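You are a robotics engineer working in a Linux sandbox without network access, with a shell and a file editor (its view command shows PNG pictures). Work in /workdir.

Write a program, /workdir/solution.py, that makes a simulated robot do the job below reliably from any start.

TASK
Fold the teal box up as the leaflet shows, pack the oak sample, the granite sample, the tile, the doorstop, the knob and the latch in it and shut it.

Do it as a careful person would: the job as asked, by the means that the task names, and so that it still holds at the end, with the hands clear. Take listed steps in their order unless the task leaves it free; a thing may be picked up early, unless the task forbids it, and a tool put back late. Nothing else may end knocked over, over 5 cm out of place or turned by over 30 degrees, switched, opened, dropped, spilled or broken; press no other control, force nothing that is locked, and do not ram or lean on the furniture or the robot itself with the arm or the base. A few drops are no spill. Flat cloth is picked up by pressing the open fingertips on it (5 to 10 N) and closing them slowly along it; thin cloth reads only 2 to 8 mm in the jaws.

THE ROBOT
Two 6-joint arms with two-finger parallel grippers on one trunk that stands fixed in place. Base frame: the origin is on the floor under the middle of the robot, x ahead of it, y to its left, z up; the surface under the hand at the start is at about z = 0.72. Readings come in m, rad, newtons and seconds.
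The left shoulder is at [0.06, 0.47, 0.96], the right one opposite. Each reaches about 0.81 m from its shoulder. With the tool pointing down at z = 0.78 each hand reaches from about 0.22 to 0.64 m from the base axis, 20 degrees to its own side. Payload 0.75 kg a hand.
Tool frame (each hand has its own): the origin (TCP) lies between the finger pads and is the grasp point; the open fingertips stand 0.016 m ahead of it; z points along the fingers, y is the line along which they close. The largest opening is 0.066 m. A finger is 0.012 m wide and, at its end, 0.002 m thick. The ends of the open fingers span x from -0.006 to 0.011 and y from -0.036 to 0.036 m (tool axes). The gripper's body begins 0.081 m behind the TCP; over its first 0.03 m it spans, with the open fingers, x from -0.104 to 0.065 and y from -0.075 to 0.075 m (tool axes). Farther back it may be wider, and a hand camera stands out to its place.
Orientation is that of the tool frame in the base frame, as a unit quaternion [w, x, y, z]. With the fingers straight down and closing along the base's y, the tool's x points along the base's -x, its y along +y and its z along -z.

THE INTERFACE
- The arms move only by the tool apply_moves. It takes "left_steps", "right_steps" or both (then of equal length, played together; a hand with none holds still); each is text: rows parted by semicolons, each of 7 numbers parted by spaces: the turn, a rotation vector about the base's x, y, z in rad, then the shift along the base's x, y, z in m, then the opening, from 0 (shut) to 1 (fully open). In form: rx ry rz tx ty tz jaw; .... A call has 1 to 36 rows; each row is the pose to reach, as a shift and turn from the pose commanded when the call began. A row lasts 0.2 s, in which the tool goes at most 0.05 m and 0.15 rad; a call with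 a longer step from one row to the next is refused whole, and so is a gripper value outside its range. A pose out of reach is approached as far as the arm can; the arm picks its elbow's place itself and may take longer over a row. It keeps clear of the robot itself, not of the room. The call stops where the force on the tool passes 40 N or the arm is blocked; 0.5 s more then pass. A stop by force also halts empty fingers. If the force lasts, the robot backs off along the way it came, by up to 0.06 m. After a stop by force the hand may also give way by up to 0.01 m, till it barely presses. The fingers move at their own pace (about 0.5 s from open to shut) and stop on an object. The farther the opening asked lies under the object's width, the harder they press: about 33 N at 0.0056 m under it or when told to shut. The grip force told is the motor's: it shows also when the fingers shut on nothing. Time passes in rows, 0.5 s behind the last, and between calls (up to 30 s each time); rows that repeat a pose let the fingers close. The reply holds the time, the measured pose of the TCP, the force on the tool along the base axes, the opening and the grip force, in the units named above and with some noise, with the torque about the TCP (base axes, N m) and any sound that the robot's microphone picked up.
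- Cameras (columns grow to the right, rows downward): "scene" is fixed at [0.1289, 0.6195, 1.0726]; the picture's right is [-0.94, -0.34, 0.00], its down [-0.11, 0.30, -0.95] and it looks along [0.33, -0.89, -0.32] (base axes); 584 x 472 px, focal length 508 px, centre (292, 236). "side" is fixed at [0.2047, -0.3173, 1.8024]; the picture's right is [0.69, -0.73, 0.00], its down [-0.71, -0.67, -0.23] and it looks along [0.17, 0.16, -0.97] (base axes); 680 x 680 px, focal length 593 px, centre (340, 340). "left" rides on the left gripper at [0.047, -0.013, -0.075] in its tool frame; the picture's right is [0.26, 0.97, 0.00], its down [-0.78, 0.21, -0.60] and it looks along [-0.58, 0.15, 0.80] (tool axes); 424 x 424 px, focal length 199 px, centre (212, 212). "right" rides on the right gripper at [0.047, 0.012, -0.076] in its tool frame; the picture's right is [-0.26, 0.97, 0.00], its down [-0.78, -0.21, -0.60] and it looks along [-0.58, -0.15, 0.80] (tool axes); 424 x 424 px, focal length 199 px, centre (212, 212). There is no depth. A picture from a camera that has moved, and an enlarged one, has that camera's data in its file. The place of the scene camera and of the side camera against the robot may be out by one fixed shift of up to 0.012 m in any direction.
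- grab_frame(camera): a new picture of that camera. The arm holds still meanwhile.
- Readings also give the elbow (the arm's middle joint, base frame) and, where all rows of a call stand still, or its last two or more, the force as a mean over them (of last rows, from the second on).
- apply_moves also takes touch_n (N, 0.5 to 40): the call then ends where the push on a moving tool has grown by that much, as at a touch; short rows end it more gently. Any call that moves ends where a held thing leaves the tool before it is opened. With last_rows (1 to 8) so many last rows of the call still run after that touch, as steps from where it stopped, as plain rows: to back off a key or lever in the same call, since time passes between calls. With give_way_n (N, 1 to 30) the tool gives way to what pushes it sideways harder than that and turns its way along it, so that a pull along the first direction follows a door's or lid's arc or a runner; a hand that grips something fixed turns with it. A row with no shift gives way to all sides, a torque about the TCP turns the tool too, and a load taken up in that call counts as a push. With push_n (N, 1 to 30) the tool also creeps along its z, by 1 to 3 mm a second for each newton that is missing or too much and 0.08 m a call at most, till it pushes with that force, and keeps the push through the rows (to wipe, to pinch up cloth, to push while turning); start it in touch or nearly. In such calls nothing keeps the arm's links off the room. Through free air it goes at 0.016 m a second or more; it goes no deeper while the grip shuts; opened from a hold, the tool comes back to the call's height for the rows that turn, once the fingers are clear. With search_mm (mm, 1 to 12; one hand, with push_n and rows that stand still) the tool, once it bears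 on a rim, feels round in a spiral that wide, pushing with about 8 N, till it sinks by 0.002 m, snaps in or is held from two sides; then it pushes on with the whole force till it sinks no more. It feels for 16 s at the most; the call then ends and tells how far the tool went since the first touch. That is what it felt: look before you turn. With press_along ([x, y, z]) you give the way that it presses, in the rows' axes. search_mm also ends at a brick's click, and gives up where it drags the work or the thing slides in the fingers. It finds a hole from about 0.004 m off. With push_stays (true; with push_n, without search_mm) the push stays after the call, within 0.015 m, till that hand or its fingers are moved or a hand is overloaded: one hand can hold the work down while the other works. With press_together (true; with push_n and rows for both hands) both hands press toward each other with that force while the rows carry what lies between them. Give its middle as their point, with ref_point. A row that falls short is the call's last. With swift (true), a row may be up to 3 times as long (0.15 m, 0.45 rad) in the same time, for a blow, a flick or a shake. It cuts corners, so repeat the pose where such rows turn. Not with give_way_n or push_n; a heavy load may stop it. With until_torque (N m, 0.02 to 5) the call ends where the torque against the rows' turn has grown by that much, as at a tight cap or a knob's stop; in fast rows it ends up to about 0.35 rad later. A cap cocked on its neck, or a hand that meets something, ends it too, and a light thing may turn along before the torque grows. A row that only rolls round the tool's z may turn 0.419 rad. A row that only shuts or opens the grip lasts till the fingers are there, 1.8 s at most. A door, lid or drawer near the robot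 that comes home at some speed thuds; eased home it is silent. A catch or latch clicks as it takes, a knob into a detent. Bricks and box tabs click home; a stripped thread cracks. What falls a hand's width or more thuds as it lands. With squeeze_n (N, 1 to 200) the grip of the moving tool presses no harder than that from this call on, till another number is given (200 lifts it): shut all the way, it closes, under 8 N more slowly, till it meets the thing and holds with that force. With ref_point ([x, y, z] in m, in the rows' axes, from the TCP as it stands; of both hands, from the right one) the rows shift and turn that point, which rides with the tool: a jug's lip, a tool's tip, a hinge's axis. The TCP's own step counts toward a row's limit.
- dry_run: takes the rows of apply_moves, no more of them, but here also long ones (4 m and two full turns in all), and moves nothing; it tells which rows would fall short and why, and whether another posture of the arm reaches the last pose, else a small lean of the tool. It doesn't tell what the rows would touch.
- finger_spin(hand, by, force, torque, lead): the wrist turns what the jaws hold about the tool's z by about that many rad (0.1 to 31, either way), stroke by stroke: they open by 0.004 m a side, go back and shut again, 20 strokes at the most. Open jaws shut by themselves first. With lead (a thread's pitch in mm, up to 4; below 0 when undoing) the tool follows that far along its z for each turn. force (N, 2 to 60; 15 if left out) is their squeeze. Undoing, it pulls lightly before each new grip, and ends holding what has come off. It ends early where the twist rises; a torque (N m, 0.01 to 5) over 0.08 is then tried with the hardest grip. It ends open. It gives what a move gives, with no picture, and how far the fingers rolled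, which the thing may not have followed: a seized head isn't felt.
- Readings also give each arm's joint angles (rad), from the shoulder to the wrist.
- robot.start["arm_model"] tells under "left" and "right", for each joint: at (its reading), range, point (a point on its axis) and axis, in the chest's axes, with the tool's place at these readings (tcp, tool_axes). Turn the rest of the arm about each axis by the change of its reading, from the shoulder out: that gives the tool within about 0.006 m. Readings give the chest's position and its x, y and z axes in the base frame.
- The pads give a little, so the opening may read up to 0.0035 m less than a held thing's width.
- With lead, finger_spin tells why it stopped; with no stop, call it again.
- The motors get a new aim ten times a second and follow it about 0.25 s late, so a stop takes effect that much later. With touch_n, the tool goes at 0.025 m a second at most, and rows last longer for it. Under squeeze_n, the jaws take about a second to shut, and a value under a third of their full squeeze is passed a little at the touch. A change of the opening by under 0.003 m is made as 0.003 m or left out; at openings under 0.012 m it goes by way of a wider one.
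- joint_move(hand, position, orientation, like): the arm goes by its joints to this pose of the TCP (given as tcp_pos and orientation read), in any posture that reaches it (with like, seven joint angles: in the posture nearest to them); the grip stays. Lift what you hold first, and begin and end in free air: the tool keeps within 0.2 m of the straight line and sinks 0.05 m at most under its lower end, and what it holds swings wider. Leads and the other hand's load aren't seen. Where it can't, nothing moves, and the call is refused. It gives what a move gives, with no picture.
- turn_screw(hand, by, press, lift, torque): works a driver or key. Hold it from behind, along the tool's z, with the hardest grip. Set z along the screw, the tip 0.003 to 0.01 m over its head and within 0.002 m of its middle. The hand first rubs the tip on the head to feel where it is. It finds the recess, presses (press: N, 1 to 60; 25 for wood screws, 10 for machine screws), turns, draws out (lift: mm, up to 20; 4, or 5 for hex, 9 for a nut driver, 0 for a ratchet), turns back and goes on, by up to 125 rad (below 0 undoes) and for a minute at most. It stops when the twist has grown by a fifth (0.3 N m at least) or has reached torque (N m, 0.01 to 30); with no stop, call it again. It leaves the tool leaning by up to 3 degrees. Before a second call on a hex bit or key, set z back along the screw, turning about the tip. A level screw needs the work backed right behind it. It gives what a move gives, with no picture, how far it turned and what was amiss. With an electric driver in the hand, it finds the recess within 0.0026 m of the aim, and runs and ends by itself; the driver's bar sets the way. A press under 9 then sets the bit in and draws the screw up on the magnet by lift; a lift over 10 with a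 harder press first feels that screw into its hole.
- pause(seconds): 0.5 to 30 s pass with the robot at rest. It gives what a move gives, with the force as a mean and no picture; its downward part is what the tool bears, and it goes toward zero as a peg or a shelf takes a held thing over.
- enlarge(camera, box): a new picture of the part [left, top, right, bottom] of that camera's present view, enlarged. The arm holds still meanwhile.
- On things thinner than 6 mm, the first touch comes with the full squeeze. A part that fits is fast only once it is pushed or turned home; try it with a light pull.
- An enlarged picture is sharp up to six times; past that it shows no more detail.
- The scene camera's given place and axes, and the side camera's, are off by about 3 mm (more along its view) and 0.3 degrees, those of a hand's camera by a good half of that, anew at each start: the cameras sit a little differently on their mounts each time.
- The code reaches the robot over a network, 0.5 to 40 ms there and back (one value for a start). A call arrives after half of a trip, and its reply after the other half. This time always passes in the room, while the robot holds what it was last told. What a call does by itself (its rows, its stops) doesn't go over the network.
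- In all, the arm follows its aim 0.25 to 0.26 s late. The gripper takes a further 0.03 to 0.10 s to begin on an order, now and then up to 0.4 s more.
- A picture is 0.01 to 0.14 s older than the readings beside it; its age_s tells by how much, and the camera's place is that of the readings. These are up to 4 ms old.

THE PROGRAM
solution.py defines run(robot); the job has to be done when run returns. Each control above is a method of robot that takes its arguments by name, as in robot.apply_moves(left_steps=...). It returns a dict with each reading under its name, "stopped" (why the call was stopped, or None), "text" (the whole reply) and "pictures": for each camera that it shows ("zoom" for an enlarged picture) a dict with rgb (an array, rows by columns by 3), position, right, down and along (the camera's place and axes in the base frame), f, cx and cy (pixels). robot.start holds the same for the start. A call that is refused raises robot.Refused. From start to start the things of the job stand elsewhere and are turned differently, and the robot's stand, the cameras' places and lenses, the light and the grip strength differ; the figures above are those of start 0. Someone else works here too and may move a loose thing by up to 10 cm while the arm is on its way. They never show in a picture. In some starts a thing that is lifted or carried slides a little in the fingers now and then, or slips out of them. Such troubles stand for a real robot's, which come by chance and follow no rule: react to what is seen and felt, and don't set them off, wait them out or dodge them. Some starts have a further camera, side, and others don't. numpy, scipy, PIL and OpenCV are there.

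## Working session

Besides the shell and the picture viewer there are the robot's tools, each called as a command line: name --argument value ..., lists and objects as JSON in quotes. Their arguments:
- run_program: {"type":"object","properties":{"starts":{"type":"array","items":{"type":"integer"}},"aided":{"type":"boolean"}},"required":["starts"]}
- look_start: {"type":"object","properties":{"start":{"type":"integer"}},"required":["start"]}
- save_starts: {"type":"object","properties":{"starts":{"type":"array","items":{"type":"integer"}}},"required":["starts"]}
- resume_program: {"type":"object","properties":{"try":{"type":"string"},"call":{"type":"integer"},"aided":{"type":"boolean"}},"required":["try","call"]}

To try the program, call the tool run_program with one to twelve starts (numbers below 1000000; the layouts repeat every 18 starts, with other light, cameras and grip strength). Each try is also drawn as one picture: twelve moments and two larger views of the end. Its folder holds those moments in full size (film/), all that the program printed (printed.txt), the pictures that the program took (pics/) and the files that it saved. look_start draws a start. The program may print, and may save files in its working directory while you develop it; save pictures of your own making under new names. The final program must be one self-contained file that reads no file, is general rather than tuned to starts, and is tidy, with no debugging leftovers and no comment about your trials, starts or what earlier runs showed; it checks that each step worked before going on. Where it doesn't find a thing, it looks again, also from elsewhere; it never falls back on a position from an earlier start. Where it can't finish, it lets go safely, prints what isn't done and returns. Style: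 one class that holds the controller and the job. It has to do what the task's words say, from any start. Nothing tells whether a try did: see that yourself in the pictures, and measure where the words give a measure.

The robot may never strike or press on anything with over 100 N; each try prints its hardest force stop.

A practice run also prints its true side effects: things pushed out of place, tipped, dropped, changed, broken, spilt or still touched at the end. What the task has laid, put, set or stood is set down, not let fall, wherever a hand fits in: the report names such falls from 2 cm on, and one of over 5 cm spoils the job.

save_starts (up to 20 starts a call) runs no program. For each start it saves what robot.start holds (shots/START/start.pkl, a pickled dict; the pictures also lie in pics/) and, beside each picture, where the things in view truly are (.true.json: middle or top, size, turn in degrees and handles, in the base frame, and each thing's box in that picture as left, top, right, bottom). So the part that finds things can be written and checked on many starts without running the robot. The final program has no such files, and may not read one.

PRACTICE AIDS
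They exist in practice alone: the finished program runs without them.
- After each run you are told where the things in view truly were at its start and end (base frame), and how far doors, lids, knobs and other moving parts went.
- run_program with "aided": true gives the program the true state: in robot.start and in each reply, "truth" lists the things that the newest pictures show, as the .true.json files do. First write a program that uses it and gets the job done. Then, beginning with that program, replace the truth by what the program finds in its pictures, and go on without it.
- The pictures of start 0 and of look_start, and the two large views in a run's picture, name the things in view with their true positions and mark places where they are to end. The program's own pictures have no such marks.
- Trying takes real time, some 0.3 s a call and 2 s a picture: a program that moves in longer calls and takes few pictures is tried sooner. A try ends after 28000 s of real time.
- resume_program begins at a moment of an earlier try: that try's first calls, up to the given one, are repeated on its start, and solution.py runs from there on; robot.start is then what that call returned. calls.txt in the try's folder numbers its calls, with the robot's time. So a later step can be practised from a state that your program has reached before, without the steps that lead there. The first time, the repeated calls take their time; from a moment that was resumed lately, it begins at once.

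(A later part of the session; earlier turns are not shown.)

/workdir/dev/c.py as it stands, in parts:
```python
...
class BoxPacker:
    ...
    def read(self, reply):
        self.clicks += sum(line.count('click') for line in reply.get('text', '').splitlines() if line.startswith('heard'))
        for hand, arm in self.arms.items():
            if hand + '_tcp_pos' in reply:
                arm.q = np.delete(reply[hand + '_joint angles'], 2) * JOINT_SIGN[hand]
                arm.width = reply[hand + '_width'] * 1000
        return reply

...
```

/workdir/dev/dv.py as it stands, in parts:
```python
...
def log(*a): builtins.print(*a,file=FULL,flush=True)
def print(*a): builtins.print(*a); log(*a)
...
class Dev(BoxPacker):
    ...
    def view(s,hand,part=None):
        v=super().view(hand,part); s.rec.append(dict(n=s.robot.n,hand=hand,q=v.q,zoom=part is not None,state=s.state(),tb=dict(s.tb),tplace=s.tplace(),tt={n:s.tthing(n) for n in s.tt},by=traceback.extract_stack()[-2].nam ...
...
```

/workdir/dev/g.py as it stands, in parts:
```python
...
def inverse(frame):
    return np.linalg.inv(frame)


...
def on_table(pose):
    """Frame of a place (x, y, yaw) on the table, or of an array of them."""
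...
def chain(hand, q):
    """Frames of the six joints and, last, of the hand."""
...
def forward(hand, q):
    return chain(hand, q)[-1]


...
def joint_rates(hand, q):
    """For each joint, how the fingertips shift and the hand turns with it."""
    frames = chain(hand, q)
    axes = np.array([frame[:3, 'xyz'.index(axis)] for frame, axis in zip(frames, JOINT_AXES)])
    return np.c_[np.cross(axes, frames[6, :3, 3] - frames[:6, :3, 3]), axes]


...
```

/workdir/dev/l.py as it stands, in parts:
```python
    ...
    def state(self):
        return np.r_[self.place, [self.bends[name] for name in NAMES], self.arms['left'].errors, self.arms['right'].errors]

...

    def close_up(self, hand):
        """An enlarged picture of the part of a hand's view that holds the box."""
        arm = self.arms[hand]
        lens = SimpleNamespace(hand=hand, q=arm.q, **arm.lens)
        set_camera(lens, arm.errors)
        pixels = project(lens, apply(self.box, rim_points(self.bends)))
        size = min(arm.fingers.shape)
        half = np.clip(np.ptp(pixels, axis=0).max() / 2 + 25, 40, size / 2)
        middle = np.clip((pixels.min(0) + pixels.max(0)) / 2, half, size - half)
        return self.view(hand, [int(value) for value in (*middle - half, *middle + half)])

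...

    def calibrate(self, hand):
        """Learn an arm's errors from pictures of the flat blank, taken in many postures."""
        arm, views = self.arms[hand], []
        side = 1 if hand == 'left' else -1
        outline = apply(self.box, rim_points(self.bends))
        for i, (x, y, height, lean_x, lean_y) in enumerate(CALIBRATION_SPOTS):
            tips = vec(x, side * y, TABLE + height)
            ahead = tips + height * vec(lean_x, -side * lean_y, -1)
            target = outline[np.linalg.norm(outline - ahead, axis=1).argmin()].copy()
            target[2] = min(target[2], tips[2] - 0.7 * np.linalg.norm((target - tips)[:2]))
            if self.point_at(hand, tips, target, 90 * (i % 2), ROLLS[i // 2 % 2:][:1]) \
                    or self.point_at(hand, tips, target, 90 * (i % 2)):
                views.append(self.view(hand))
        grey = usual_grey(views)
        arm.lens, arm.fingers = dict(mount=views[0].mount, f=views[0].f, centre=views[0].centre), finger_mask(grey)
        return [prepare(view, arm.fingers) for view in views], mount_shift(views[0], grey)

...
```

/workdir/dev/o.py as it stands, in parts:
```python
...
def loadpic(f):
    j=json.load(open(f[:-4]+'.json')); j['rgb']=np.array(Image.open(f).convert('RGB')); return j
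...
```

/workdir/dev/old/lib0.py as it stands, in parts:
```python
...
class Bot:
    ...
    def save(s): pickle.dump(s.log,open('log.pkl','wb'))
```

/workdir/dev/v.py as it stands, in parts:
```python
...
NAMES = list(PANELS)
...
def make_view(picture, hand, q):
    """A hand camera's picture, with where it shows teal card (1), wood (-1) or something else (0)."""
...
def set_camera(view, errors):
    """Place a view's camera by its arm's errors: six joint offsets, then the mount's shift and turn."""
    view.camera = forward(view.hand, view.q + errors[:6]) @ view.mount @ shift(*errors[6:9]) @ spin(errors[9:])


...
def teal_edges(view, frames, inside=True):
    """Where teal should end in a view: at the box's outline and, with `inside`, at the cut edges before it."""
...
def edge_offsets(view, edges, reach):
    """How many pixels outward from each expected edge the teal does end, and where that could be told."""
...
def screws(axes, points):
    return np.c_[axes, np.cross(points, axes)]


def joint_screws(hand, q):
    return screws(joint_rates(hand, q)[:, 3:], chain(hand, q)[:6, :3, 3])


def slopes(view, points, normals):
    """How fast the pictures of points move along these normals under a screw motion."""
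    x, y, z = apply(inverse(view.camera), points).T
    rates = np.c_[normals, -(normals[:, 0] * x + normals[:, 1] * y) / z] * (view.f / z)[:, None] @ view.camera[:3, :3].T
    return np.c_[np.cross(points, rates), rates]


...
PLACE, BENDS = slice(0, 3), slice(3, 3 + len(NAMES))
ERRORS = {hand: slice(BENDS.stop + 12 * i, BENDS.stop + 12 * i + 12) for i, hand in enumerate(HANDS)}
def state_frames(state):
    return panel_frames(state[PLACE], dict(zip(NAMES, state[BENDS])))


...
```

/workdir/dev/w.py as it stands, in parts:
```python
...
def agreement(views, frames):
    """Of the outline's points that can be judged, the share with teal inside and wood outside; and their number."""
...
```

```bash
cd /workdir/dev; ./fl 056_start6 317 388 200; ./fl 056_start12 253 353 220
```

```text
== 317 roll_in 
320 glance by[2.3 0.5 -0.0] err[0.6 3.7 0.8] be+ 92/90 w+ -3/0
323 r move w25.7 e[1 1 2] F[0 0 -3] box[-1 -4 -1 0] 
324 r jaws 0 w1.9 e[2 1 3] F[1 0 -0] box[1 -3 -1 0] 
325 r move w1.9 e[2 1 3] F[0 0 -0] box[2 -3 -1 0] 
326 r move w1.9 e[-3 3 2] F[-6 -4 1] box[0 179 -16 0] front 40
327 r move w1.9 e[-2 3 1] F[-5 -5 1] box[1 -1 0 0] 
328 r jaws 22 w21.9 e[-2 3 2] F[-5 -4 2] box[1 -1 0 0] 
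329 r move w21.9 e[1 -1 3] F[1 1 -3] box[1 -1 0 0] 
334 survey at[338 -119 -7] by[-2 1 1] err[-3.3 2.4 0.8] agree[0.96 0.96] be+ 93/90 w+ -4/0
338 r move w0.0 e[-1 1 -0] F[-1 0 2] box[4 -2 -1 0] 
339 r move w0.0 e[-1 -1 -0] F[-5 -8 22] box[4 -1 -1 0] 
342 glance by[0.6 0.2 0.1] err[-3.8 1.7 0.8] be+ 93/90 w+ -4/0
343 l move w50.0 e[4 5 1] F[-3 5 3] box[4 -1 -1 0] front 66 rim 66
344 l move w50.2 e[4 5 0] F[-4 5 3] box[4 -1 -1 0] front 80 rim 59
345 l move w47.5 e[4 1 3] F[-4 4 4] box[4 -1 -1 0] fe- 94 front 87 rim 65 inner 8 fe+ 97
346 l move w47.5 e[5 4 0] F[-2 5 5] box[5 -1 -1 0] s- 90 rim 91 fe+ 100 s+ 90
347 l move w44.3 e[6 0 10] F[-5 9 14] box[5 0 -1 0] rim 93 inner 16 fe+ 98
348 l move w38.1 e[2 -1 0] F[0 0 4] box[5 0 -1 0] fe- 90 inner 45 fe+ 91
STOP stopped in row 2 (left hand): the held thing left the tool; the commanded pose is now the measured one
349 l move w28.6 e[0 0 0] F[3 -4 1] box[5 0 -1 0] rim 96 inner 59
350 r move w0.0 e[0 0 -0] F[-2 -1 9] box[5 0 -1 0] 
STOP stopped in row 3 (left hand): the held thing left the tool; the commanded pose is now the measured one
351 l move w20.3 e[0 0 0] F[4 -3 1] box[6 0 -1 0] front 89 rim 93 inner 67
352 r move w0.0 e[0 0 0] F[2 3 12] box[5 -1 -1 0] 
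353 l move w14.9 e[1 -2 5] F[-7 7 -4] box[5 -1 -1 1] rim 76 inner 93 s+ 88
354 l move w14.9 e[1 -4 9] F[3 -6 21] box[5 -1 -1 0] 
355 l jaws 0 w8.1 e[1 -1 8] F[-3 3 20] box[5 -1 -1 0] rim 73 inner 108
356 l jaws 30 w29.7 e[-3 4 -5] F[1 -1 14] box[5 -1 -1 0] rim 78 inner 101
357 l move w30.2 e[6 -4 14] F[0 0 -3] box[5 -1 -1 0] 
358 r move w0.0 e[0 0 5] F[3 2 -3] box[4 -3 -1 0] 
366 survey at[339 -120 -7] by[1 -2 -0] err[-3.0 1.6 0.6] agree[0.99 0.98] be+ 92/90 w+ -3/0
317 roll_in  w1.9 >[340 -120 -8] (334 err[-3 2 1]  a[0.96 0.96]) w8.1 | s- 89 front 90 rim 80 inner 100 s+ 89
== 366 lock_front 
370 glance by[-0.8 0.5 -0.2] err[-3.7 2.1 0.4] be+ 92/90 w+ -3/0
371 r move w65.9 e[0 1 1] F[1 1 2] box[4 -2 0 0] 
! heard: click, click
372 r move w65.6 e[0 -1 -1] F[-1 -4 22] box[4 -2 0 0] rim 90 inner 90
373 r move w65.9 e[-1 0 3] F[2 4 -2] box[3 -6 0 0] 
377 glance by[-1.6 -2.1 -0.1] err[-3.3 4.0 0.4] rim 81/90 inner 98/89 w+ -3/0
380 r move w45.9 e[1 1 3] F[1 0 -3] box[4 -3 0 0] 
381 r jaws 0 w8.4 e[1 1 4] F[1 3 0] box[4 -1 0 0] 
382 r jaws 30 w30.5 e[1 2 6] F[0 1 -2] box[3 -1 0 0] 
383 r move w30.5 e[1 1 1] F[0 0 -4] box[3 -1 0 0] 
388 survey at[335 -122 -7] by[-2 0 0] err[-5.0 0.7 0.6] agree[0.99 0.99] rim 81/90 inner 98/90 be+ 93/90 w+ -3/0
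366 lock_front  <click, click> w8.4 (388 err[-5 1 1] rim 81/90 inner 98/90 a[0.99 0.99]) | rim 90 inner 90
== 388 start_back 
== 253 raise_front 
256 glance by[0.6 -1.1 -0.2] err[11.2 5.6 0.3] be- 93/90 be+ 94/90
259 r move w25.9 e[1 1 0] F[-2 -1 1] box[-11 -6 0 0] 
260 r jaws 0 w1.9 e[1 1 0] F[-3 -2 3] box[-10 -6 -1 0] 
261 r move w1.9 e[1 1 0] F[-3 -3 1] box[-10 -6 -1 0] 
262 r move w1.9 e[0 0 0] F[1 1 -5] box[-9 -41 15 0] 
263 r move w1.9 e[-1 -2 -0] F[-3 1 12] box[-14 -6 -1 0] 
264 r jaws 22 w21.8 e[-2 -3 -2] F[-1 -1 2] box[-14 -6 -1 0] 
265 r move w21.8 e[1 1 -0] F[-1 0 -4] box[-14 -6 -1 0] 
269 survey at[399 -302 16] by[-1 -2 -0] err[10.9 7.5 0.9] agree[0.99 0.99] be- 93/90 be+ 94/90
272 glance by[1.2 0.5 0.2] err[12.1 8.0 1.1] be- 93/90 be+ 94/90
275 r move w30.7 e[0 1 2] F[-4 -2 10] box[-14 -4 -1 0] 
276 r jaws 0 w5.6 e[0 1 -1] F[1 2 8] box[-14 -1 -1 0] front 14 rim 21 inner 4
277 r move w2.2 e[1 1 1] F[5 5 -2] box[-12 -7 -2 1] front 38 rim 8 inner 1
278 r move w2.6 e[2 0 3] F[4 1 -0] box[-12 -13 -2 0] front 77 rim 13
279 r wait w2.2 e[1 -1 4] F[2 0 -0] box[-12 -13 -2 0] front 78
280 r move w2.2 e[1 1 -3] F[-3 -4 5] box[-13 -11 -1 0] front 38
281 r jaws 30 w30.3 e[-1 2 -5] F[-5 -3 2] box[-13 -11 -1 0] rim 6
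282 r move w30.3 e[-4 2 -6] F[-4 -4 0] box[-13 -11 -1 0] 
286 survey at[402 -309 16] by[2 -7 -0] err[11.2 7.2 0.8] agree[0.99 0.99] front 36/38 rim 9/6 be- 93/90 be+ 95/90
253 raise_front  w1.9 >[400 -300 16] (269 err[11 8 1]  a[0.99 0.99]) w5.6 (286 err[11 7 1]  a[0.99 0.99]) | front 38 rim 6
== 286 curl_rim 
289 glance by[1.0 0.6 0.2] err[12.3 7.8 1.0] rim 9/6 be- 93/90 be+ 95/90
292 r move w25.9 e[1 1 3] F[6 5 -3] box[-14 -4 -1 0] 
293 r jaws 0 w2.2 e[1 0 3] F[2 1 0] box[-15 -4 -1 0] front 37
294 r move w2.2 e[-3 -2 -4] F[0 1 6] box[-14 -7 0 0] front 22 rim 112 inner 6
295 r wait w2.2 e[-2 -3 -4] F[-3 -1 6] box[-14 -7 0 0] rim 114
296 r move w2.2 e[-3 1 -3] F[-3 -2 2] box[-17 -5 -1 0] front 25 rim 57 inner 1
297 r jaws 24 w24.1 e[-2 1 -2] F[-3 -2 1] box[-17 -5 -1 0] front 32
298 r move w24.1 e[-1 -1 3] F[0 0 -2] box[-17 -5 -1 0] 
302 survey at[400 -311 16] by[-4 -3 0] err[11.7 6.9 1.3] agree[0.97 0.97] be- 94/90 be+ 95/90
286 curl_rim  w2.2 (302 err[12 7 1]  a[0.97 0.97]) | front 32 rim 57
== 302 roll_in 
305 glance by[-0.4 -1.2 -0.2] err[11.3 5.6 1.1] be- 94/90 be+ 95/90
306 r move w25.9 e[-1 -1 -0] F[-3 0 2] box[-12 -2 -1 0] 
307 r jaws 0 w1.9 e[0 -1 -1] F[-1 -1 2] box[-12 -2 -1 0] 
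308 r move w1.9 e[0 -1 -1] F[-2 -1 1] box[-12 -2 -1 0] 
REACH ["right hand out of reach, approached as far as the arm can: row 11 (row 11: the arm would meet the robot's body; short by 0.006 m and 0.0 rad)"] {'left': '-0.44 -0.20 2.20 -1.13 0.90 -1.39 want -0.45 -0.18 2.19
309 r move w1.9 e[0 0 0] F[-1 -8 9] box[1 146 -8 0] 
roll in did not work: a pose was out of reach
310 r move w1.9 e[-5 12 4] F[1 0 -4] box[-13 159 -8 14] s- 69
315 survey at[338 -160 7] by[-62 152 -9] err[8.6 6.1 1.2] agree[0.22 0.17 1.00] s- 67/53 rim 31/57 inner 32/1 be- 93/90 be+ 94/90
302 roll_in  w1.9 (315 err[9 6 1] s- 67/53 rim 31/57 inner 32/1 a[0.22 0.17 1.00]) | s- 53
== 315 roll_in 
319 glance by[0.7 -0.4 0.0] err[9.3 5.6 1.2] s- 67/53 rim 31/57 inner 32/1 be- 93/90 be+ 94/90
322 r move w25.9 e[-1 1 1] F[7 4 -3] box[-10 -4 -1 0] s- 53
323 r jaws 0 w1.9 e[-1 0 1] F[6 5 0] box[-11 -4 -1 0] 
324 r move w1.9 e[-1 1 2] F[7 4 1] box[-11 -4 -1 0] 
325 r move w1.9 e[0 1 2] F[6 4 1] box[-39 0 -8 1] 
326 r move w1.9 e[-1 0 1] F[0 -2 9] box[-10 -5 -1 0] 
327 r jaws 22 w21.8 e[-2 0 -3] F[1 1 0] box[-10 -5 -1 0] 
328 r move w21.8 e[-2 0 2] F[0 1 -3] box[-10 -5 -1 0] 
336 survey at[311 -160 0] by[1 0 0] err[11.1 5.4 1.1] agree[0.85 0.85 0.85 0.84 0.96 0.96] rim 30/57 inner 32/1 be- 93/90 s+ 88/83 be+ 94/90
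341 r move w0.0 e[0 -1 0] F[1 1 2] box[-11 -5 -1 0] s- 66
342 r move w0.0 e[-1 -2 2] F[-9 -12 32] box[-11 -5 -1 0] 
345 glance by[0.0 0.0 0.0] err[11.1 4.4 1.1] rim 30/57 inner 32/1 be- 93/90 s+ 88/83 be+ 94/90
roll in did not work: the box is not where it was
346 l move w49.6 e[2 1 0] F[2 -3 -4] box[-11 -4 -1 0] 
348 r move w0.0 e[-1 1 -1] F[2 1 -3] box[-12 -6 -1 0] 
353 survey at[309 -162 0] by[-2 -3 0] err[10.2 3.6 1.2] agree[0.97 0.96] rim 38/57 inner 23/1 be- 93/90 be+ 94/90
315 roll_in  w1.9 >[310 -160 0] (336 err[11 5 1] rim 30/57 inner 32/1 a[0.85 0.85 0.85 0.84 0.96 0.96]) (353 err[10 4 1] rim 38/57 inner 23/1 a[0.97 0.96]) | s- 66
== 353 roll_in 
```

```bash
cd /workdir/dev; ./fl 056_start3 394 439 200; grep REACH ../runs/056_start12/full.txt; ./fl 056_start12 370 xxx 200 | head -20; ./fl 056_start6 511 541 200 | head -30; cat show.py; ls ../runs/056_start6/pics | wc -l
```

```text
== 394 lock_front 
398 glance by[-2.0 0.3 -0.2] err[-11.0 -2.2 -0.0] front 87/90 rim 81/70 inner 98/106 be- 93/90 be+ 95/90
400 l move w65.8 e[0 0 -1] F[5 -6 -4] box[11 3 0 0] s- 88
401 l move w66.0 e[-1 -1 6] F[2 -2 34] box[11 3 0 0] 
402 l move w65.8 e[1 0 0] F[0 -1 -3] box[9 9 1 0] 
406 glance by[1.1 3.7 0.2] err[-8.8 -4.5 -0.9] front 86/90 rim 81/70 inner 98/105 be- 93/90 be+ 95/90
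407 l move w45.9 e[0 0 -1] F[0 -2 2] box[9 5 1 0] 
408 l jaws 0 w8.4 e[-1 1 -3] F[-1 1 4] box[9 4 0 0] inner 109
409 l jaws 30 w30.4 e[-1 1 -3] F[1 0 1] box[9 5 0 0] 
410 l move w30.4 e[1 0 2] F[0 0 -3] box[9 5 0 0] 
415 survey at[331 -109 -4] by[-1 3 0] err[-9.5 -1.9 0.4] agree[0.99 0.99] rim 81/70 inner 98/108 be- 93/90 be+ 95/90
394 lock_front  w8.4 (415 err[-9 -2 0] rim 81/70 inner 98/108 a[0.99 0.99]) | 
== 415 lock_front 
419 glance by[-2.2 0.2 -0.1] err[-11.7 -1.7 0.3] rim 81/70 inner 98/108 be- 93/90 be+ 95/90
422 l move w66.0 e[2 -1 2] F[6 -8 -3] box[12 2 0 0] 
423 l move w66.0 e[1 0 6] F[-2 4 32] box[12 2 0 0] 
424 l move w66.0 e[1 1 2] F[3 -4 -2] box[8 8 1 0] 
428 glance by[1.4 3.4 0.1] err[-7.3 -4.3 -0.6] rim 81/70 inner 98/108 be- 93/90 be+ 95/90
431 l move w46.0 e[2 -1 3] F[2 -3 -2] box[7 5 1 0] 
432 l jaws 0 w8.4 e[1 -2 4] F[2 -3 -1] box[7 2 1 0] 
433 l jaws 30 w30.4 e[1 -3 7] F[0 0 -2] box[7 5 1 0] front 87 rim 67 inner 79
434 l move w30.4 e[0 -1 1] F[1 -1 -4] box[6 -1 1 0] front 52 rim 54 fe- 87 inner 60 s- 85 fe+ 88 s+ 85
439 survey at[328 -109 -3] by[-2 -4 0] err[-8.4 -1.9 -0.5] agree[0.98 0.98] front 49/52 rim 68/54 inner 51/60 fe+ 91/88 be- 93/90 be+ 95/90
415 lock_front  w8.4 (439 err[-8 -2 -0] rim 68/54 inner 51/60 a[0.98 0.98]) | front 52 rim 54 inner 60 s- 85 s+ 85
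== 439 roll_in 
   REACH ["right hand out of reach, approached as far as the arm can: row 11 (row 11: the arm would meet the robot's body; short by 0.006 m and 0.0 rad)"] {'left': '-0.44 -0.20 2.20 -1.13 0.90 -1.39 want -0.45 -0.18 2.19 -1.13 0.89 -1.39', 'right': '0.99 0.43 2.13 -0.22 0.59 -0.59 want 1.06 0.46 2.06 -0.21 0.64 -0.52'}
== 370 roll_in 
375 r move w0.0 e[3 0 3] F[-1 0 -3] box[-9 -5 -1 0] 
STOP stopped in row 3 (right hand): the force on the tool passed its limit at 40 N (the readings are from after the stop); the commanded pose is now the measured one
376 r move w0.0 e[0 0 0] F[0 0 -0] box[-8 -5 -1 0] 
roll in did not work: stopped in row 3 (right hand): the force on the tool passed its limit at 40 N (the readings are from after the stop); the commanded pose is now the measured one
377 r move w0.0 e[4 -2 4] F[3 3 -4] box[-8 -5 -1 0] 
382 survey at[309 -162 0] by[1 0 -0] err[9.2 4.7 1.3] agree[0.97 0.96] fe- 90/87 rim 45/57 inner 15/1 be- 94/90 fe+ 92/89 be+ 95/90
370 roll_in  (382 err[9 5 1] rim 45/57 inner 15/1 a[0.97 0.96]) | 
Not done (roll in keeps failing): the box is neither folded up nor shut; not packed: oak sample, granite sample, tile, doorstop, knob, latch.
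END calls 385 t 805 cpu 87 {}
== 511 pack 
515 spot latch by[0.8 -2.1 0.1] err[-2.0 1.4 1.4]
518 l move w42.1 e[1 -1 2] F[-1 1 -2] box[4 1 -2 0] 
521 l move w42.1 e[0 2 0] F[1 -2 -3] box[4 1 -2 0] 
522 l jaws 0 w19.2 e[0 1 0] F[1 0 2] box[4 1 -2 0] 
523 l move w19.2 e[-1 0 1] F[1 -1 -4] box[4 1 -2 0] 
525 glance by[0.0 0.0 0.0] err[-3.9 -1.0 1.5] rim 81/88 inner 98/91 be+ 93/90 w+ -3/0
527 l move w19.2 e[2 -1 1] F[-5 4 10] box[4 1 -2 0] 
pack did not work: the box is not where it was
528 l jaws 35 w35.1 e[2 0 0] F[-1 0 -1] box[4 1 -2 0] 
529 l move w35.1 e[-1 2 -0] F[4 -3 -4] box[4 1 -2 0] 
534 survey at[333 -116 -8] by[0 5 -1] err[-3.8 4.3 0.4] agree[0.96 0.96] rim 81/88 inner 98/91 be+ 93/90 w+ -3/0
511 pack  latc:l[-2 1 1] w19.2 (534 err[-4 4 0] rim 81/88 inner 98/91 a[0.96 0.96]) things oak [-3 5 3] knob[-2 6] latc[-2 4 1] | 
== 541 pack 
"""show.py run call [call..]: the views with the state that was believed just after"""
exec(open('/workdir/dev/o.py').read())
R=glob.glob('/workdir/runs/%s*'%sys.argv[1])[0]; L=pickle.load(open(R+'/log.pkl','rb')); rec=[r for r in L['rec'] if 'n' in r]
pics=sorted(f for f in glob.glob(R+'/pics/*.png') if '/000_' not in f)
def getview(n):
    i=[r['n'] for r in rec].index(n); r=rec[i]; v=make_view(loadpic(pics[i+len(pics)-len(rec)]),r['hand'],r['q']); set_camera(v,r['state'][ERRORS[r['hand']]]); return v,r
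def true_state(r):
    s=r['state'].copy(); s[PLACE]=r['tplace']; s[BENDS]=[r['tb'].get(n,0) for n in NAMES]; return s
if __name__=='__main__' and len(sys.argv)>2:
    ims=[]
    for a in sys.argv[2:]:
        v,r=getview(int(a.rstrip('t'))); s=true_state(r) if a[-1]=='t' else r['state']
        ims.append(draw(v,s,1.4*424/v.image.shape[0],a+' %s %.2f %d'%(r['by'],*agreement([v],state_frames(s)))))
    grid(ims,3,'/tmp/a.png')
250
```

```bash
cd /workdir/dev; cat v.py w.py
```

```text
# ---------------------------------------------------------------- seeing the box
NAMES = list(PANELS)
MAP_CORNER, MAP_SCALE = vec(-150, -390), 2


def make_maps():
    """A picture of each panel in the flat blank."""
    maps = np.zeros((len(PANELS), 600 * MAP_SCALE, 300 * MAP_SCALE), np.uint8)
    for picture, panel in zip(maps, PANELS.values()):
        cv2.fillPoly(picture, [np.round((panel.outline - MAP_CORNER) * MAP_SCALE).astype(np.int32)], 1)
    return maps > 0


MAPS = make_maps()


def on_panel(index, points):
    cells = np.clip((points - MAP_CORNER) * MAP_SCALE + 0.5, 0, vec(*MAPS.shape[:0:-1]) - 1).astype(int)
    return MAPS[index, cells[..., 1], cells[..., 0]]


def make_edges(step=5.0):
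    """Points round every panel: their panel, the way out of it, and whether the card is cut there or creased."""
    rows = []
    for index, (name, panel) in enumerate(PANELS.items()):
        joined = [i for i, other in enumerate(NAMES) if other == panel.parent or PANELS[other].parent == name]
        for a, b in zip(panel.outline, np.roll(panel.outline, -1, 0)):
            length = np.linalg.norm(b - a)
            out, count = vec(b[1] - a[1], a[0] - b[0]) / length, round(length / step)
            for share in (np.arange(count) + 0.5) / max(count, 1):
                point = a + share * (b - a)
                rows.append((index, (*point, CARD / 2), (*out, 0), not on_panel(joined, point + 1.2 * out).any()))
    return SimpleNamespace(**dict(zip(('panel', 'point', 'out', 'cut'), map(np.array, zip(*rows)))))


def carries(name, other):
    return other is not None and (name == other or carries(name, PANELS[other].parent))


EDGES = make_edges()
CARRIES = np.array([[carries(name, other) for name in NAMES] for other in NAMES])


def make_view(picture, hand, q):
    """A hand camera's picture, with where it shows teal card (1), wood (-1) or something else (0)."""
    image = cv2.GaussianBlur(picture['rgb'].astype(np.float32), (0, 0), 0.6)
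    red, green, blue = cv2.split(image)
    teal = (green - red) / (green + red + 20)
    wood = ((red - blue) / (red + blue + 20) > 0.13) & (red > 55)
    camera = np.eye(4)
    camera[:3] = np.c_[picture['right'], picture['down'], picture['along'], np.multiply(picture['position'], 1000)]
    return SimpleNamespace(hand=hand, q=q, image=image, teal=teal, tint=green - red,
                           shows=((teal > 0.11) & (green > 35)).astype(np.float32) - wood,
                           mount=inverse(forward(hand, q)) @ camera, camera=camera,
                           f=picture['f'], centre=vec(picture['cx'], picture['cy']) - 0.5)


def set_camera(view, errors):
    """Place a view's camera by its arm's errors: six joint offsets, then the mount's shift and turn."""
    view.camera = forward(view.hand, view.q + errors[:6]) @ view.mount @ shift(*errors[6:9]) @ spin(errors[9:])


def project(view, points):
    local = apply(inverse(view.camera), points)
    return view.centre + view.f * local[..., :2] / np.maximum(local[..., 2:], 1)


def sight(view, pixels):
    """Directions in which pixels look."""
    return np.insert((pixels - view.centre) / view.f, 2, 1, axis=-1) @ view.camera[:3, :3].T


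def on_level(view, pixels, height=0.0):
    """Where pixels look at a level this high over the table."""
    rays = sight(view, pixels)
    return view.camera[:3, 3] + rays * (TABLE + height - view.camera[2, 3]) / np.minimum(rays[..., 2:], -1e-3)


def pick(image, pixels):
    """Values of an image at rows of pixels; zero outside it."""
    pixels = np.clip(pixels, -9, 9999).astype(np.float32)
    return cv2.remap(image, pixels[..., 0], pixels[..., 1], cv2.INTER_LINEAR)


def panel_frames(place, bends):
    return on_table(place) @ np.array(list(folded(bends).values()))


def pierce(frames, eye, rays):
    """For each panel, how many ray lengths from the eye it is met."""
    start, rays = apply(inverse(frames), eye)[:, None], rays @ frames[:, :3, :3]
    reach = (CARD / 2 - start[..., 2]) / (rays[..., 2] + 1e-9)
    met = on_panel(np.arange(len(frames))[:, None], start[..., :2] + reach[..., None] * rays[..., :2])
    return np.where(met & (reach > 0), reach, np.inf)


def teal_edges(view, frames, inside=True):
    """Where teal should end in a view: at the box's outline and, with `inside`, at the cut edges before it."""
    eye, turns = view.camera[:3, 3], frames[EDGES.panel, :3, :3]
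    points = np.einsum('nij,nj->ni', turns, EDGES.point) + frames[EDGES.panel, :3, 3]
    out, up = np.einsum('nij,nj->ni', turns, EDGES.out), turns[..., 2]
    toward = (eye - points) / np.linalg.norm(eye - points, axis=1, keepdims=True)
    facing_us = (up * toward).sum(1)
    points = points + CARD / 2 * np.sign(facing_us)[:, None] * up
    pixels = project(view, points)
    along = project(view, points + np.cross(up, out)) - pixels
    scale = np.linalg.norm(along, axis=1) + 1e-9
    normals = along[:, ::-1] * (1, -1) / scale[:, None]
    normals *= np.sign(((project(view, points + out) - pixels) * normals).sum(1))[:, None]
    hiding = pierce(frames, eye, points - eye)
    hiding[EDGES.panel, np.arange(len(points))] = np.inf
    seen = (hiding.min(0) > 0.98) & (np.abs(facing_us) > 0.08) \
        & np.all((pixels > 3) & (pixels < vec(*view.teal.shape[::-1]) - 4), axis=1)
    outline = np.isinf(pierce(frames, eye, sight(view, pixels + (2 + 2 * scale[:, None]) * normals)).min(0))
    lined = EDGES.cut & (CARD * scale * (out * toward).sum(1) > 0.6)
    keep = seen & (outline | inside & lined)
    return SimpleNamespace(panel=EDGES.panel[keep], points=points[keep], pixels=pixels[keep], normals=normals[keep],
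                           outline=outline[keep], scale=scale[keep])


def edge_offsets(view, edges, reach):
    """How many pixels outward from each expected edge the teal does end, and where that could be told."""
    steps = np.arange(-reach - 2.5, reach + 2.6, 0.5)
    lines = edges.pixels[:, None] + steps[:, None] * edges.normals[:, None]
    tint, teal, shows = (pick(image, lines) for image in (view.tint, view.teal, view.shows))
    fall = (teal[:, 2:-8] - teal[:, 7:-3]) * (shows[:, 2:-8] > 0.5)
    fall *= np.where(edges.outline[:, None], shows[:, 10:] < -0.5, np.abs(shows[:, 10:]) + (reach < 9) > 0.5)
    best = (np.minimum(fall, 0.3) * (1 + 0.2 * fall) * np.exp(-0.5 * (steps[5:-5] / reach) ** 2)).argmax(1)
    rows = np.arange(len(best))
    weights = np.maximum(-np.diff(tint[rows[:, None], best[:, None] + np.arange(11)]), 0) ** 2 + 1e-9
    return steps[best] + (weights * np.arange(0.25, 5, 0.5)).sum(1) / weights.sum(1), fall[rows, best] > 0.08


def screws(axes, points):
    return np.c_[axes, np.cross(points, axes)]


def joint_screws(hand, q):
    return screws(joint_rates(hand, q)[:, 3:], chain(hand, q)[:6, :3, 3])


def slopes(view, points, normals):
    """How fast the pictures of points move along these normals under a screw motion."""
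    x, y, z = apply(inverse(view.camera), points).T
    rates = np.c_[normals, -(normals[:, 0] * x + normals[:, 1] * y) / z] * (view.f / z)[:, None] @ view.camera[:3, :3].T
    return np.c_[np.cross(points, rates), rates]


# What is fitted: the box's place, its bends, and the errors of both arms.
PLACE, BENDS = slice(0, 3), slice(3, 3 + len(NAMES))
ERRORS = {hand: slice(BENDS.stop + 12 * i, BENDS.stop + 12 * i + 12) for i, hand in enumerate(HANDS)}


def state_frames(state):
    return panel_frames(state[PLACE], dict(zip(NAMES, state[BENDS])))


def fit(views, start, prior, spread, reaches):
    """Fit the state to the teal edges in the views; also gives how many edge points agree with it."""
    state = start.copy()
    for reach in reaches:
        frames = state_frames(state)
        hinges = frames @ np.array([panel.hinge for panel in PANELS.values()])
        moves = np.r_[np.eye(6)[3:5], np.radians(screws(np.r_[[(0, 0, 1)], -hinges[:, :3, 1]],
                                                        np.r_[frames[:1, :3, 3], hinges[:, :3, 3]]))]
        rows, offsets = [np.zeros((0, len(state)))], [np.zeros(0)]
        for view in views:
            errors = ERRORS[view.hand]
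            set_camera(view, state[errors])
            edges = teal_edges(view, frames, inside=reach < 9)
            if len(edges.points) == 0:
                continue
            offset, told = edge_offsets(view, edges, reach)
            rates, axes = slopes(view, edges.points, edges.normals), view.camera[:3, :3].T
            row = np.zeros((len(offset), len(state)))
            row[:, :BENDS.stop] = rates @ moves.T
            row[:, BENDS] *= CARRIES[edges.panel]
            row[:, errors] = -rates @ np.r_[joint_screws(view.hand, view.q + state[errors][:6]),
                                            np.c_[np.zeros((3, 3)), axes], screws(axes, view.camera[:3, 3])].T
            rows.append(row[told])
            offsets.append(offset[told])
        rows, offsets = np.concatenate(rows) * spread, np.concatenate(offsets)
        drift, step = (state - prior) / spread, np.zeros(len(state))
        for _ in range(5):
            weights = 1 / (1 + ((offsets - rows @ step) / (0.3 * reach)) ** 2) / (1 + 0.3 * reach) ** 2
            step = np.linalg.solve(rows.T * weights @ rows + np.eye(len(state)), rows.T @ (weights * offsets) - drift)
        state += step * spread
    for view in views:
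        set_camera(view, state[ERRORS[view.hand]])
    return state, offsets - rows @ step


TABLE_GRID = grid_of(range(-450, 451, 15), range(-750, 451, 15), [0])


def search_place(views, bends, around, ranges, steps):
    """The place, on a grid round a guess, at which the box covers the most teal and the least wood."""
    places = around + grid_of(*(np.arange(-r, r + 1, s) for r, s in zip(ranges, steps)))
    scores = -np.linalg.norm((places - around) / ranges, axis=1)
    for view in views:
        eye = apply(inverse(on_table(around)), view.camera[:3, 3])
        reach = pierce(np.array(list(folded(bends).values())), eye, TABLE_GRID - eye).min(0)
        met = np.isfinite(reach)
        points = eye + reach[met, None] * (TABLE_GRID[met] - eye)
        merit = cv2.GaussianBlur(view.shows, (0, 0), 2)
        for part in np.array_split(np.arange(len(places)), len(places) // 500 + 1):
            scores[part] += pick(merit, project(view, apply(on_table(places[part]), points))).sum(1)
    return places[scores.argmax()]


def spreads(place, bends, arms):
    """Expected errors of a state; `arms` gives those of the joints and of the cameras' mounts."""
    return np.maximum(np.r_[place, np.broadcast_to(bends, len(NAMES)), arms, arms], 1e-6)


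UNKNOWN_ARM = np.r_[[0.02] * 6, 2.0, 2.0, 3.5, [0.003] * 3]
KNOWN_ARM = np.r_[[0.0015] * 3, [0.003] * 3, [0.0] * 6]
# Fingertips' x, sideways distance and height, and how the hand leans ahead and inward.
CALIBRATION_SPOTS = ((340, 220, 330, 0, 0), (440, 100, 220, -0.5, 0.5), (300, 30, 200, 0.6, 0), (450, 330, 200, 0, -0.6),
                     (290, 380, 200, 0.6, 0.3), (400, 150, 130, 0, 0.7), (330, 0, 150, -0.3, -0.6), (470, 200, 260, -0.8, 0))
FINGER_CORNERS = np.array([(6.5, -33.0, 0.0), (6.5, 33.0, 0.0)])


def usual_grey(views):
    """What stays dark in all of a hand's pictures is its own fingers."""
    return np.percentile([view.image.sum(2) for view in views], 70, axis=0).astype(np.float32)


def finger_mask(grey):
    dark = cv2.morphologyEx((grey < 0.5 * np.median(grey[:100])).astype(np.uint8), cv2.MORPH_OPEN, np.ones((3, 3)))
    dark[:130] = 0
    return cv2.dilate(dark, np.ones((3, 3))) > 0


def mount_shift(view, grey):
    """How far a hand camera sits from where it is said to, told by the corners of the open fingertips."""
    corners = apply(inverse(view.mount), FINGER_CORNERS)
    rows, offsets = [], []
    window = grid_of(np.arange(-18, 18, 0.25), np.arange(-18, 18, 0.25))
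    for corner, inward in zip(corners, (1, -1)):
        pixels = view.centre + view.f * corner[:2] / corner[2] + window
        levels = pick(grey, pixels[None])[0]
        dark = levels < np.percentile(levels, [3, 70]).mean()
        found = pixels[dark][(pixels[dark] @ vec(inward * 0.7 - 0.25 * np.sign(view.mount[1, 3]), -1)).argmax()]
        across = np.c_[np.eye(2), -(found - view.centre) / view.f]
        rows.append(across)
        offsets.append(across @ corner)
    found, misfit = np.linalg.lstsq(np.concatenate(rows), np.concatenate(offsets))[:2]
    return found, np.sqrt(misfit[0])


def agreement(views, frames):
    """Of the outline's points that can be judged, the share with teal inside and wood outside; and their number."""
    sides = [np.zeros((0, 2))]
    for view in views:
        edges = teal_edges(view, frames, inside=False)
        if len(edges.points):
            reaches = np.maximum(2 * edges.scale, 3)[:, None] * (-1, 1)
            sides.append(pick(view.shows, edges.pixels[:, None] + reaches[..., None] * edges.normals[:, None]))
    sides = np.concatenate(sides)
    judged = sides[np.all(np.abs(sides) > 0.6, axis=1)]
    return ((judged[:, 0] > judged[:, 1] + 1).sum() + 1) / (len(judged) + 1), len(judged)


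def merit(views, frames):
    """How well panels at these frames explain the views, by the teal that they cover and by their edges."""
    total = 0.0
    for view in views:
        total += PROBE_STEP ** 2 * view.probed @ np.isfinite(pierce(frames, view.camera[:3, 3], view.probes).min(0))
        edges = teal_edges(view, frames)
        if len(edges.points):
            lines = edges.pixels[:, None] + np.arange(-2, 5)[:, None] * edges.normals[:, None]
            teal, shows = pick(view.teal, lines), pick(view.shows, lines)
            fall = np.clip((teal[:, :2].max(1) - teal[:, 2:5].min(1)) / 0.14, 0, 1) * (teal[:, 0] > 0.1)
            total += 30 * (edges.scale * (np.abs(shows[:, 6]) > 0.6)) @ (fall - 0.4)
    return total


PROBE_STEP = 4


def probe(view, place):
    """Choose the pixels by which `merit` judges a view."""
    pixels = grid_of(*(range(2, size, PROBE_STEP) for size in view.teal.shape[::-1]))
    shows = pick(view.shows, pixels[None])[0]
    x, y, _ = apply(inverse(on_table(place)), on_level(view, pixels)).T
    keep = (np.abs(shows) > 0.5) & (np.abs(x) < 300) & (y > -620) & (y < 330)
    view.probes, view.probed = sight(view, pixels[keep]), shows[keep]


def scan(views, state, name):
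    """Set one bend to the angle that explains the views best."""
    index = BENDS.start + NAMES.index(name)
    angles = np.r_[state[index], np.arange(0, 105, 4.0)]
    trials = np.tile(state, (len(angles), 1))
    trials[:, index] = angles
    scores = [merit(views, state_frames(trial)) for trial in trials] - 0.5 * np.abs(angles - state[index])
    return trials[scores.argmax()]


def match(views, guess, loose, ranges):
    """Find the box near a guessed state, in which the loose bends may be quite wrong."""
    for view in views:
        set_camera(view, guess[ERRORS[view.hand]])
    state, bends = guess.copy(), np.array([20.0 if name in loose else 1.5 for name in NAMES])
    spread = spreads((30, 30, 10), bends * (np.arange(len(NAMES)) > 0), KNOWN_ARM)
    spread[ERRORS[views[0].hand]] /= 3
    state[PLACE] = search_place(views, dict(zip(NAMES, guess[BENDS])), guess[PLACE], ranges, np.divide(ranges, 6))
    prior = state.copy()
    state = fit(views, state, prior, spread, (14, 10, 6, 4))[0]
    for view in views:
        probe(view, state[PLACE])
    for name in NAMES:
        if name in loose:
            state = scan(views, state, name)
    prior[BENDS] = np.where(bends > 5, state[BENDS], prior[BENDS])
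    state = fit(views, state, prior, spread, (5, 3, 2, 2))[0]
    return SimpleNamespace(state=state, merit=merit(views, state_frames(state)),
                           agreement=agreement(views, state_frames(state))[0])
```

```bash
cd /workdir/dev; python3 show.py 056_start6 525 && cp /tmp/a.png /tmp/a1.png; python3 show.py 056_start12 345 345t && cp /tmp/a.png /tmp/a2.png; python3 -c "
from PIL import Image
a=Image.open('/tmp/a1.png'); b=Image.open('/tmp/a2.png'); print(a.size,b.size)
w=a.size[1]
c=Image.new('RGB',(3*w,w)); c.paste(a.crop((0,0,w,w)),(0,0)); c.paste(b.crop((0,0,2*w,w)),(w,0)); c.save('/tmp/a.png')"; cat o.py
```

```text
(1782, 594) (1782, 594)
import json,glob,sys,os,time,pickle
from PIL import Image
for f_ in('g.py','v.py','w.py','i.py'):
    if os.path.exists('/workdir/dev/'+f_): exec(compile(open('/workdir/dev/'+f_).read(),f_,'exec'))
np.set_printoptions(precision=1,suppress=True,linewidth=200)
def loadpic(f):
    j=json.load(open(f[:-4]+'.json')); j['rgb']=np.array(Image.open(f).convert('RGB')); return j
def grid(ims,cols,out):
    H=max(i.shape[0] for i in ims); W=max(i.shape[1] for i in ims)
    ims=[np.pad(i,((0,H-i.shape[0]),(0,W-i.shape[1]),(0,0))) for i in ims]; ims+=[ims[0]*0]*(-len(ims)%cols)
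    Image.fromarray(np.vstack([np.hstack(ims[i:i+cols]) for i in range(0,len(ims),cols)])).save(out)
def draw(view,state,k=1.5,text=''):
    im=cv2.resize(np.clip(view.image,0,255).astype('u1'),None,fx=k,fy=k,interpolation=cv2.INTER_CUBIC)
    set_camera(view,state[ERRORS[view.hand]]); e=teal_edges(view,state_frames(state))
    if len(e.points):
        o,t=edge_offsets(view,e,2)
        for u,oo,tt,ol in zip(e.pixels,o,t,e.outline): cv2.circle(im,tuple(np.round((u+.5)*k-.5).astype(int)),1,((255,255,0) if ol else (255,255,255)) if tt and abs(oo)<1 else (255,0,0),-1)
    cv2.putText(im,text,(3,14),0,.5,(255,255,0),1)
    return im
```

View /tmp/a.png

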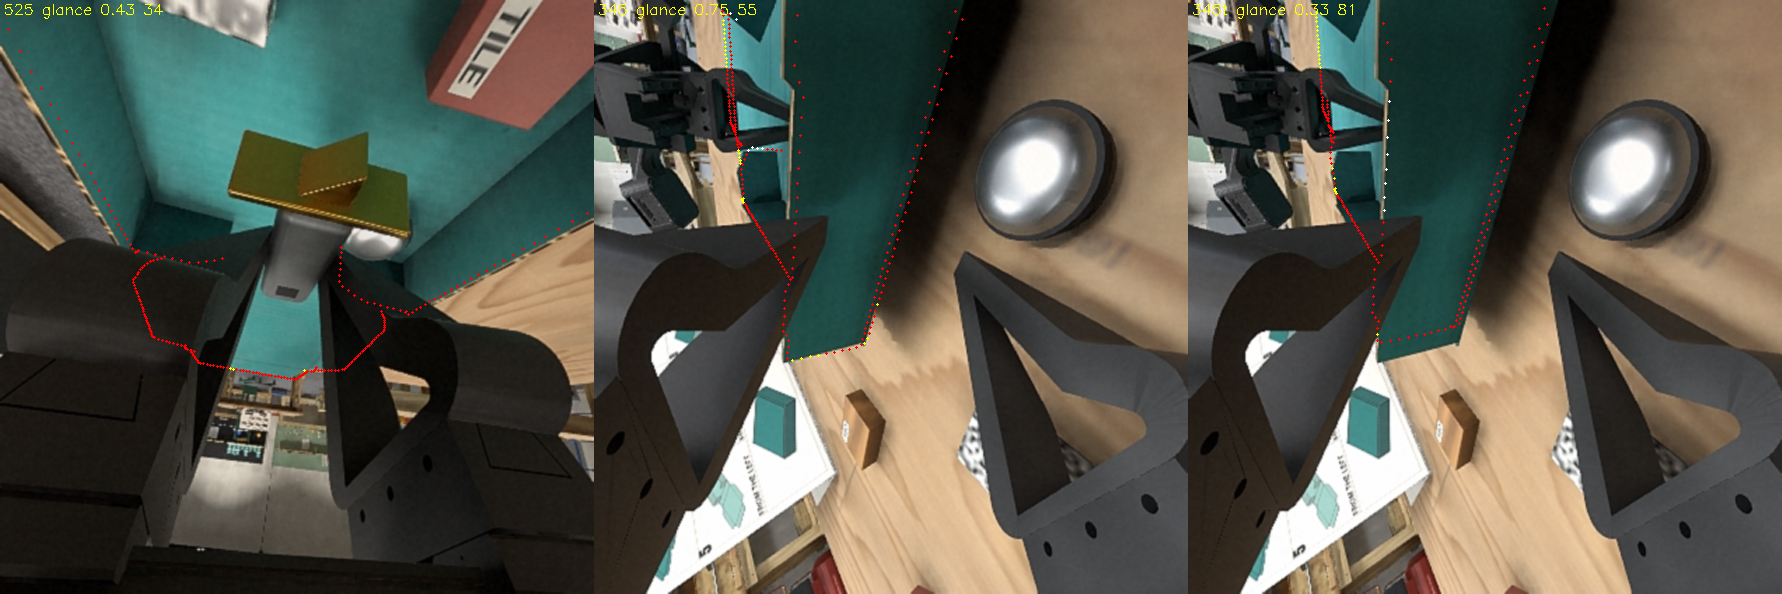

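```bash
cd /workdir/dev; cat > cal.py <<'EOF'
"""offline: fit arm error models to all views of runs with true box states"""
exec(open('/workdir/dev/o.py').read())
def load(run):
    R=glob.glob('/workdir/runs/%s*'%run)[0]; L=pickle.load(open(R+'/log.pkl','rb')); rec=[r for r in L['rec'] if 'n' in r]
    pics=sorted(f for f in glob.glob(R+'/pics/*.png') if '/000_' not in f)
    return R,L,rec,pics[len(pics)-len(rec):]
def true_state(r):
    s=r['state'].copy(); s[PLACE]=r['tplace']; s[BENDS]=[r['tb'].get(n,0) for n in NAMES]; return s
def torques(hand,q):
    fr=chain(hand,q); rates=joint_rates(hand,q); P=fr[:6,:3,3]; tips=fr[6,:3,3]; al=fr[6,:3,2]
    ms=[(1,0.8,(P[1]+P[2])/2),(2,0.75,P[2]*.45+P[3]*.55),(4,0.45,tips-190*al),(5,0.65,tips-115*al)]
    return np.array([sum(m*9.81*np.cross(p-P[j],(0,0,-1))@rates[j,3:] for k,m,p in ms if k>=j)/1000 for j in range(6)])
def lin(view,state,reach):
    err=state[ERRORS[view.hand]]; set_camera(view,err); e=teal_edges(view,state_frames(state),inside=reach<9)
    if len(e.points)==0: return np.zeros((0,15)),np.zeros(0)
    o,t=edge_offsets(view,e,reach); rates,axes=slopes(view,e.points,e.normals),view.camera[:3,:3].T
    J=-rates@np.r_[joint_screws(view.hand,view.q+err[:6]),np.c_[np.zeros((3,3)),axes],screws(axes,view.camera[:3,3]),np.eye(6)[3:]].T
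    return J[t],o[t]
if __name__=='__main__':
  out={}
  for run in sys.argv[1:]:
    R,L,rec,pics=load(run); data=[]
    for r,f in zip(rec,pics):
        if r['by'] not in('survey','close_up','calibrate','glance'): continue
        v=make_view(loadpic(f),r['hand'],r['q']); s=true_state(r)
        last=[x for x in rec if x['by']!='calibrate'][-1]['state']; s[BENDS.stop:]=last[BENDS.stop:]
        # start from the believed relative pose, then refine this view alone
        s0=s.copy(); s0[PLACE]=r['tplace']+(last[PLACE]-rec[-1]['tplace'])
        E=ERRORS[r['hand']]; set_camera(v,s[E]); cam=on_table(s[PLACE])@inverse(on_table(s0[PLACE]))@v.camera
        def put(cam):
            M=inverse(forward(v.hand,v.q+s[E][:6])@v.mount)@cam; s[E][6:9]=M[:3,3]; s[E][9:]=Rotation.from_matrix(M[:3,:3]).as_rotvec()
        put(cam); e0=s[E].copy(); sp=np.r_[[3.]*3,[.008]*3]
        for reach in(14,8,5,3,2,2):
            J,o=lin(v,s,reach); J=J[:,6:12]*sp; st=np.zeros(6)
            for _ in range(5):
                w=1/(1+((o-J@st)/(.3*reach))**2)/(1+.3*reach)**2; st=np.linalg.solve(J.T*w@J+np.eye(6),J.T@(w*o)-(s[E]-e0)[6:]/sp)
            s[E][6:]+=st*sp
        J,o=lin(v,s,2); ag=agreement([v],state_frames(s))
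        if len(o)>25 and ag[0]>.9:
            J=J[:,6:12]; w=1/(1+(o/.6)**2)
            data.append(dict(n=r['n'],by=r['by'],hand=r['hand'],q=r['q'],mount=v.mount,camera=v.camera.copy(),H=J.T*w@J,g=J.T@(w*o),count=len(o),rms=np.sqrt(np.mean(o**2)),e=last[E].copy()))
    print(run,len(data),'of',len(rec)); out[run]=data
  pickle.dump(out,open('/tmp/cams.pkl','wb'))
EOF
python3 cal.py 056_start6 056_start3 056_start12; python3 -c "
import pickle;L=pickle.load(open('/workdir/runs/056_start3/log.pkl','rb'));print([r['tplace'] for r in L['rec'] if 'n' in r][::20])"
```

```text
056_start6 83 of 121
056_start3 78 of 91
056_start12 63 of 75
[array([367., -92.,  22.]), array([366., -89.,  22.]), array([ 409., -221.,   -1.]), array([ 358., -301.,    8.]), array([ 336., -107.,   -3.])]
```

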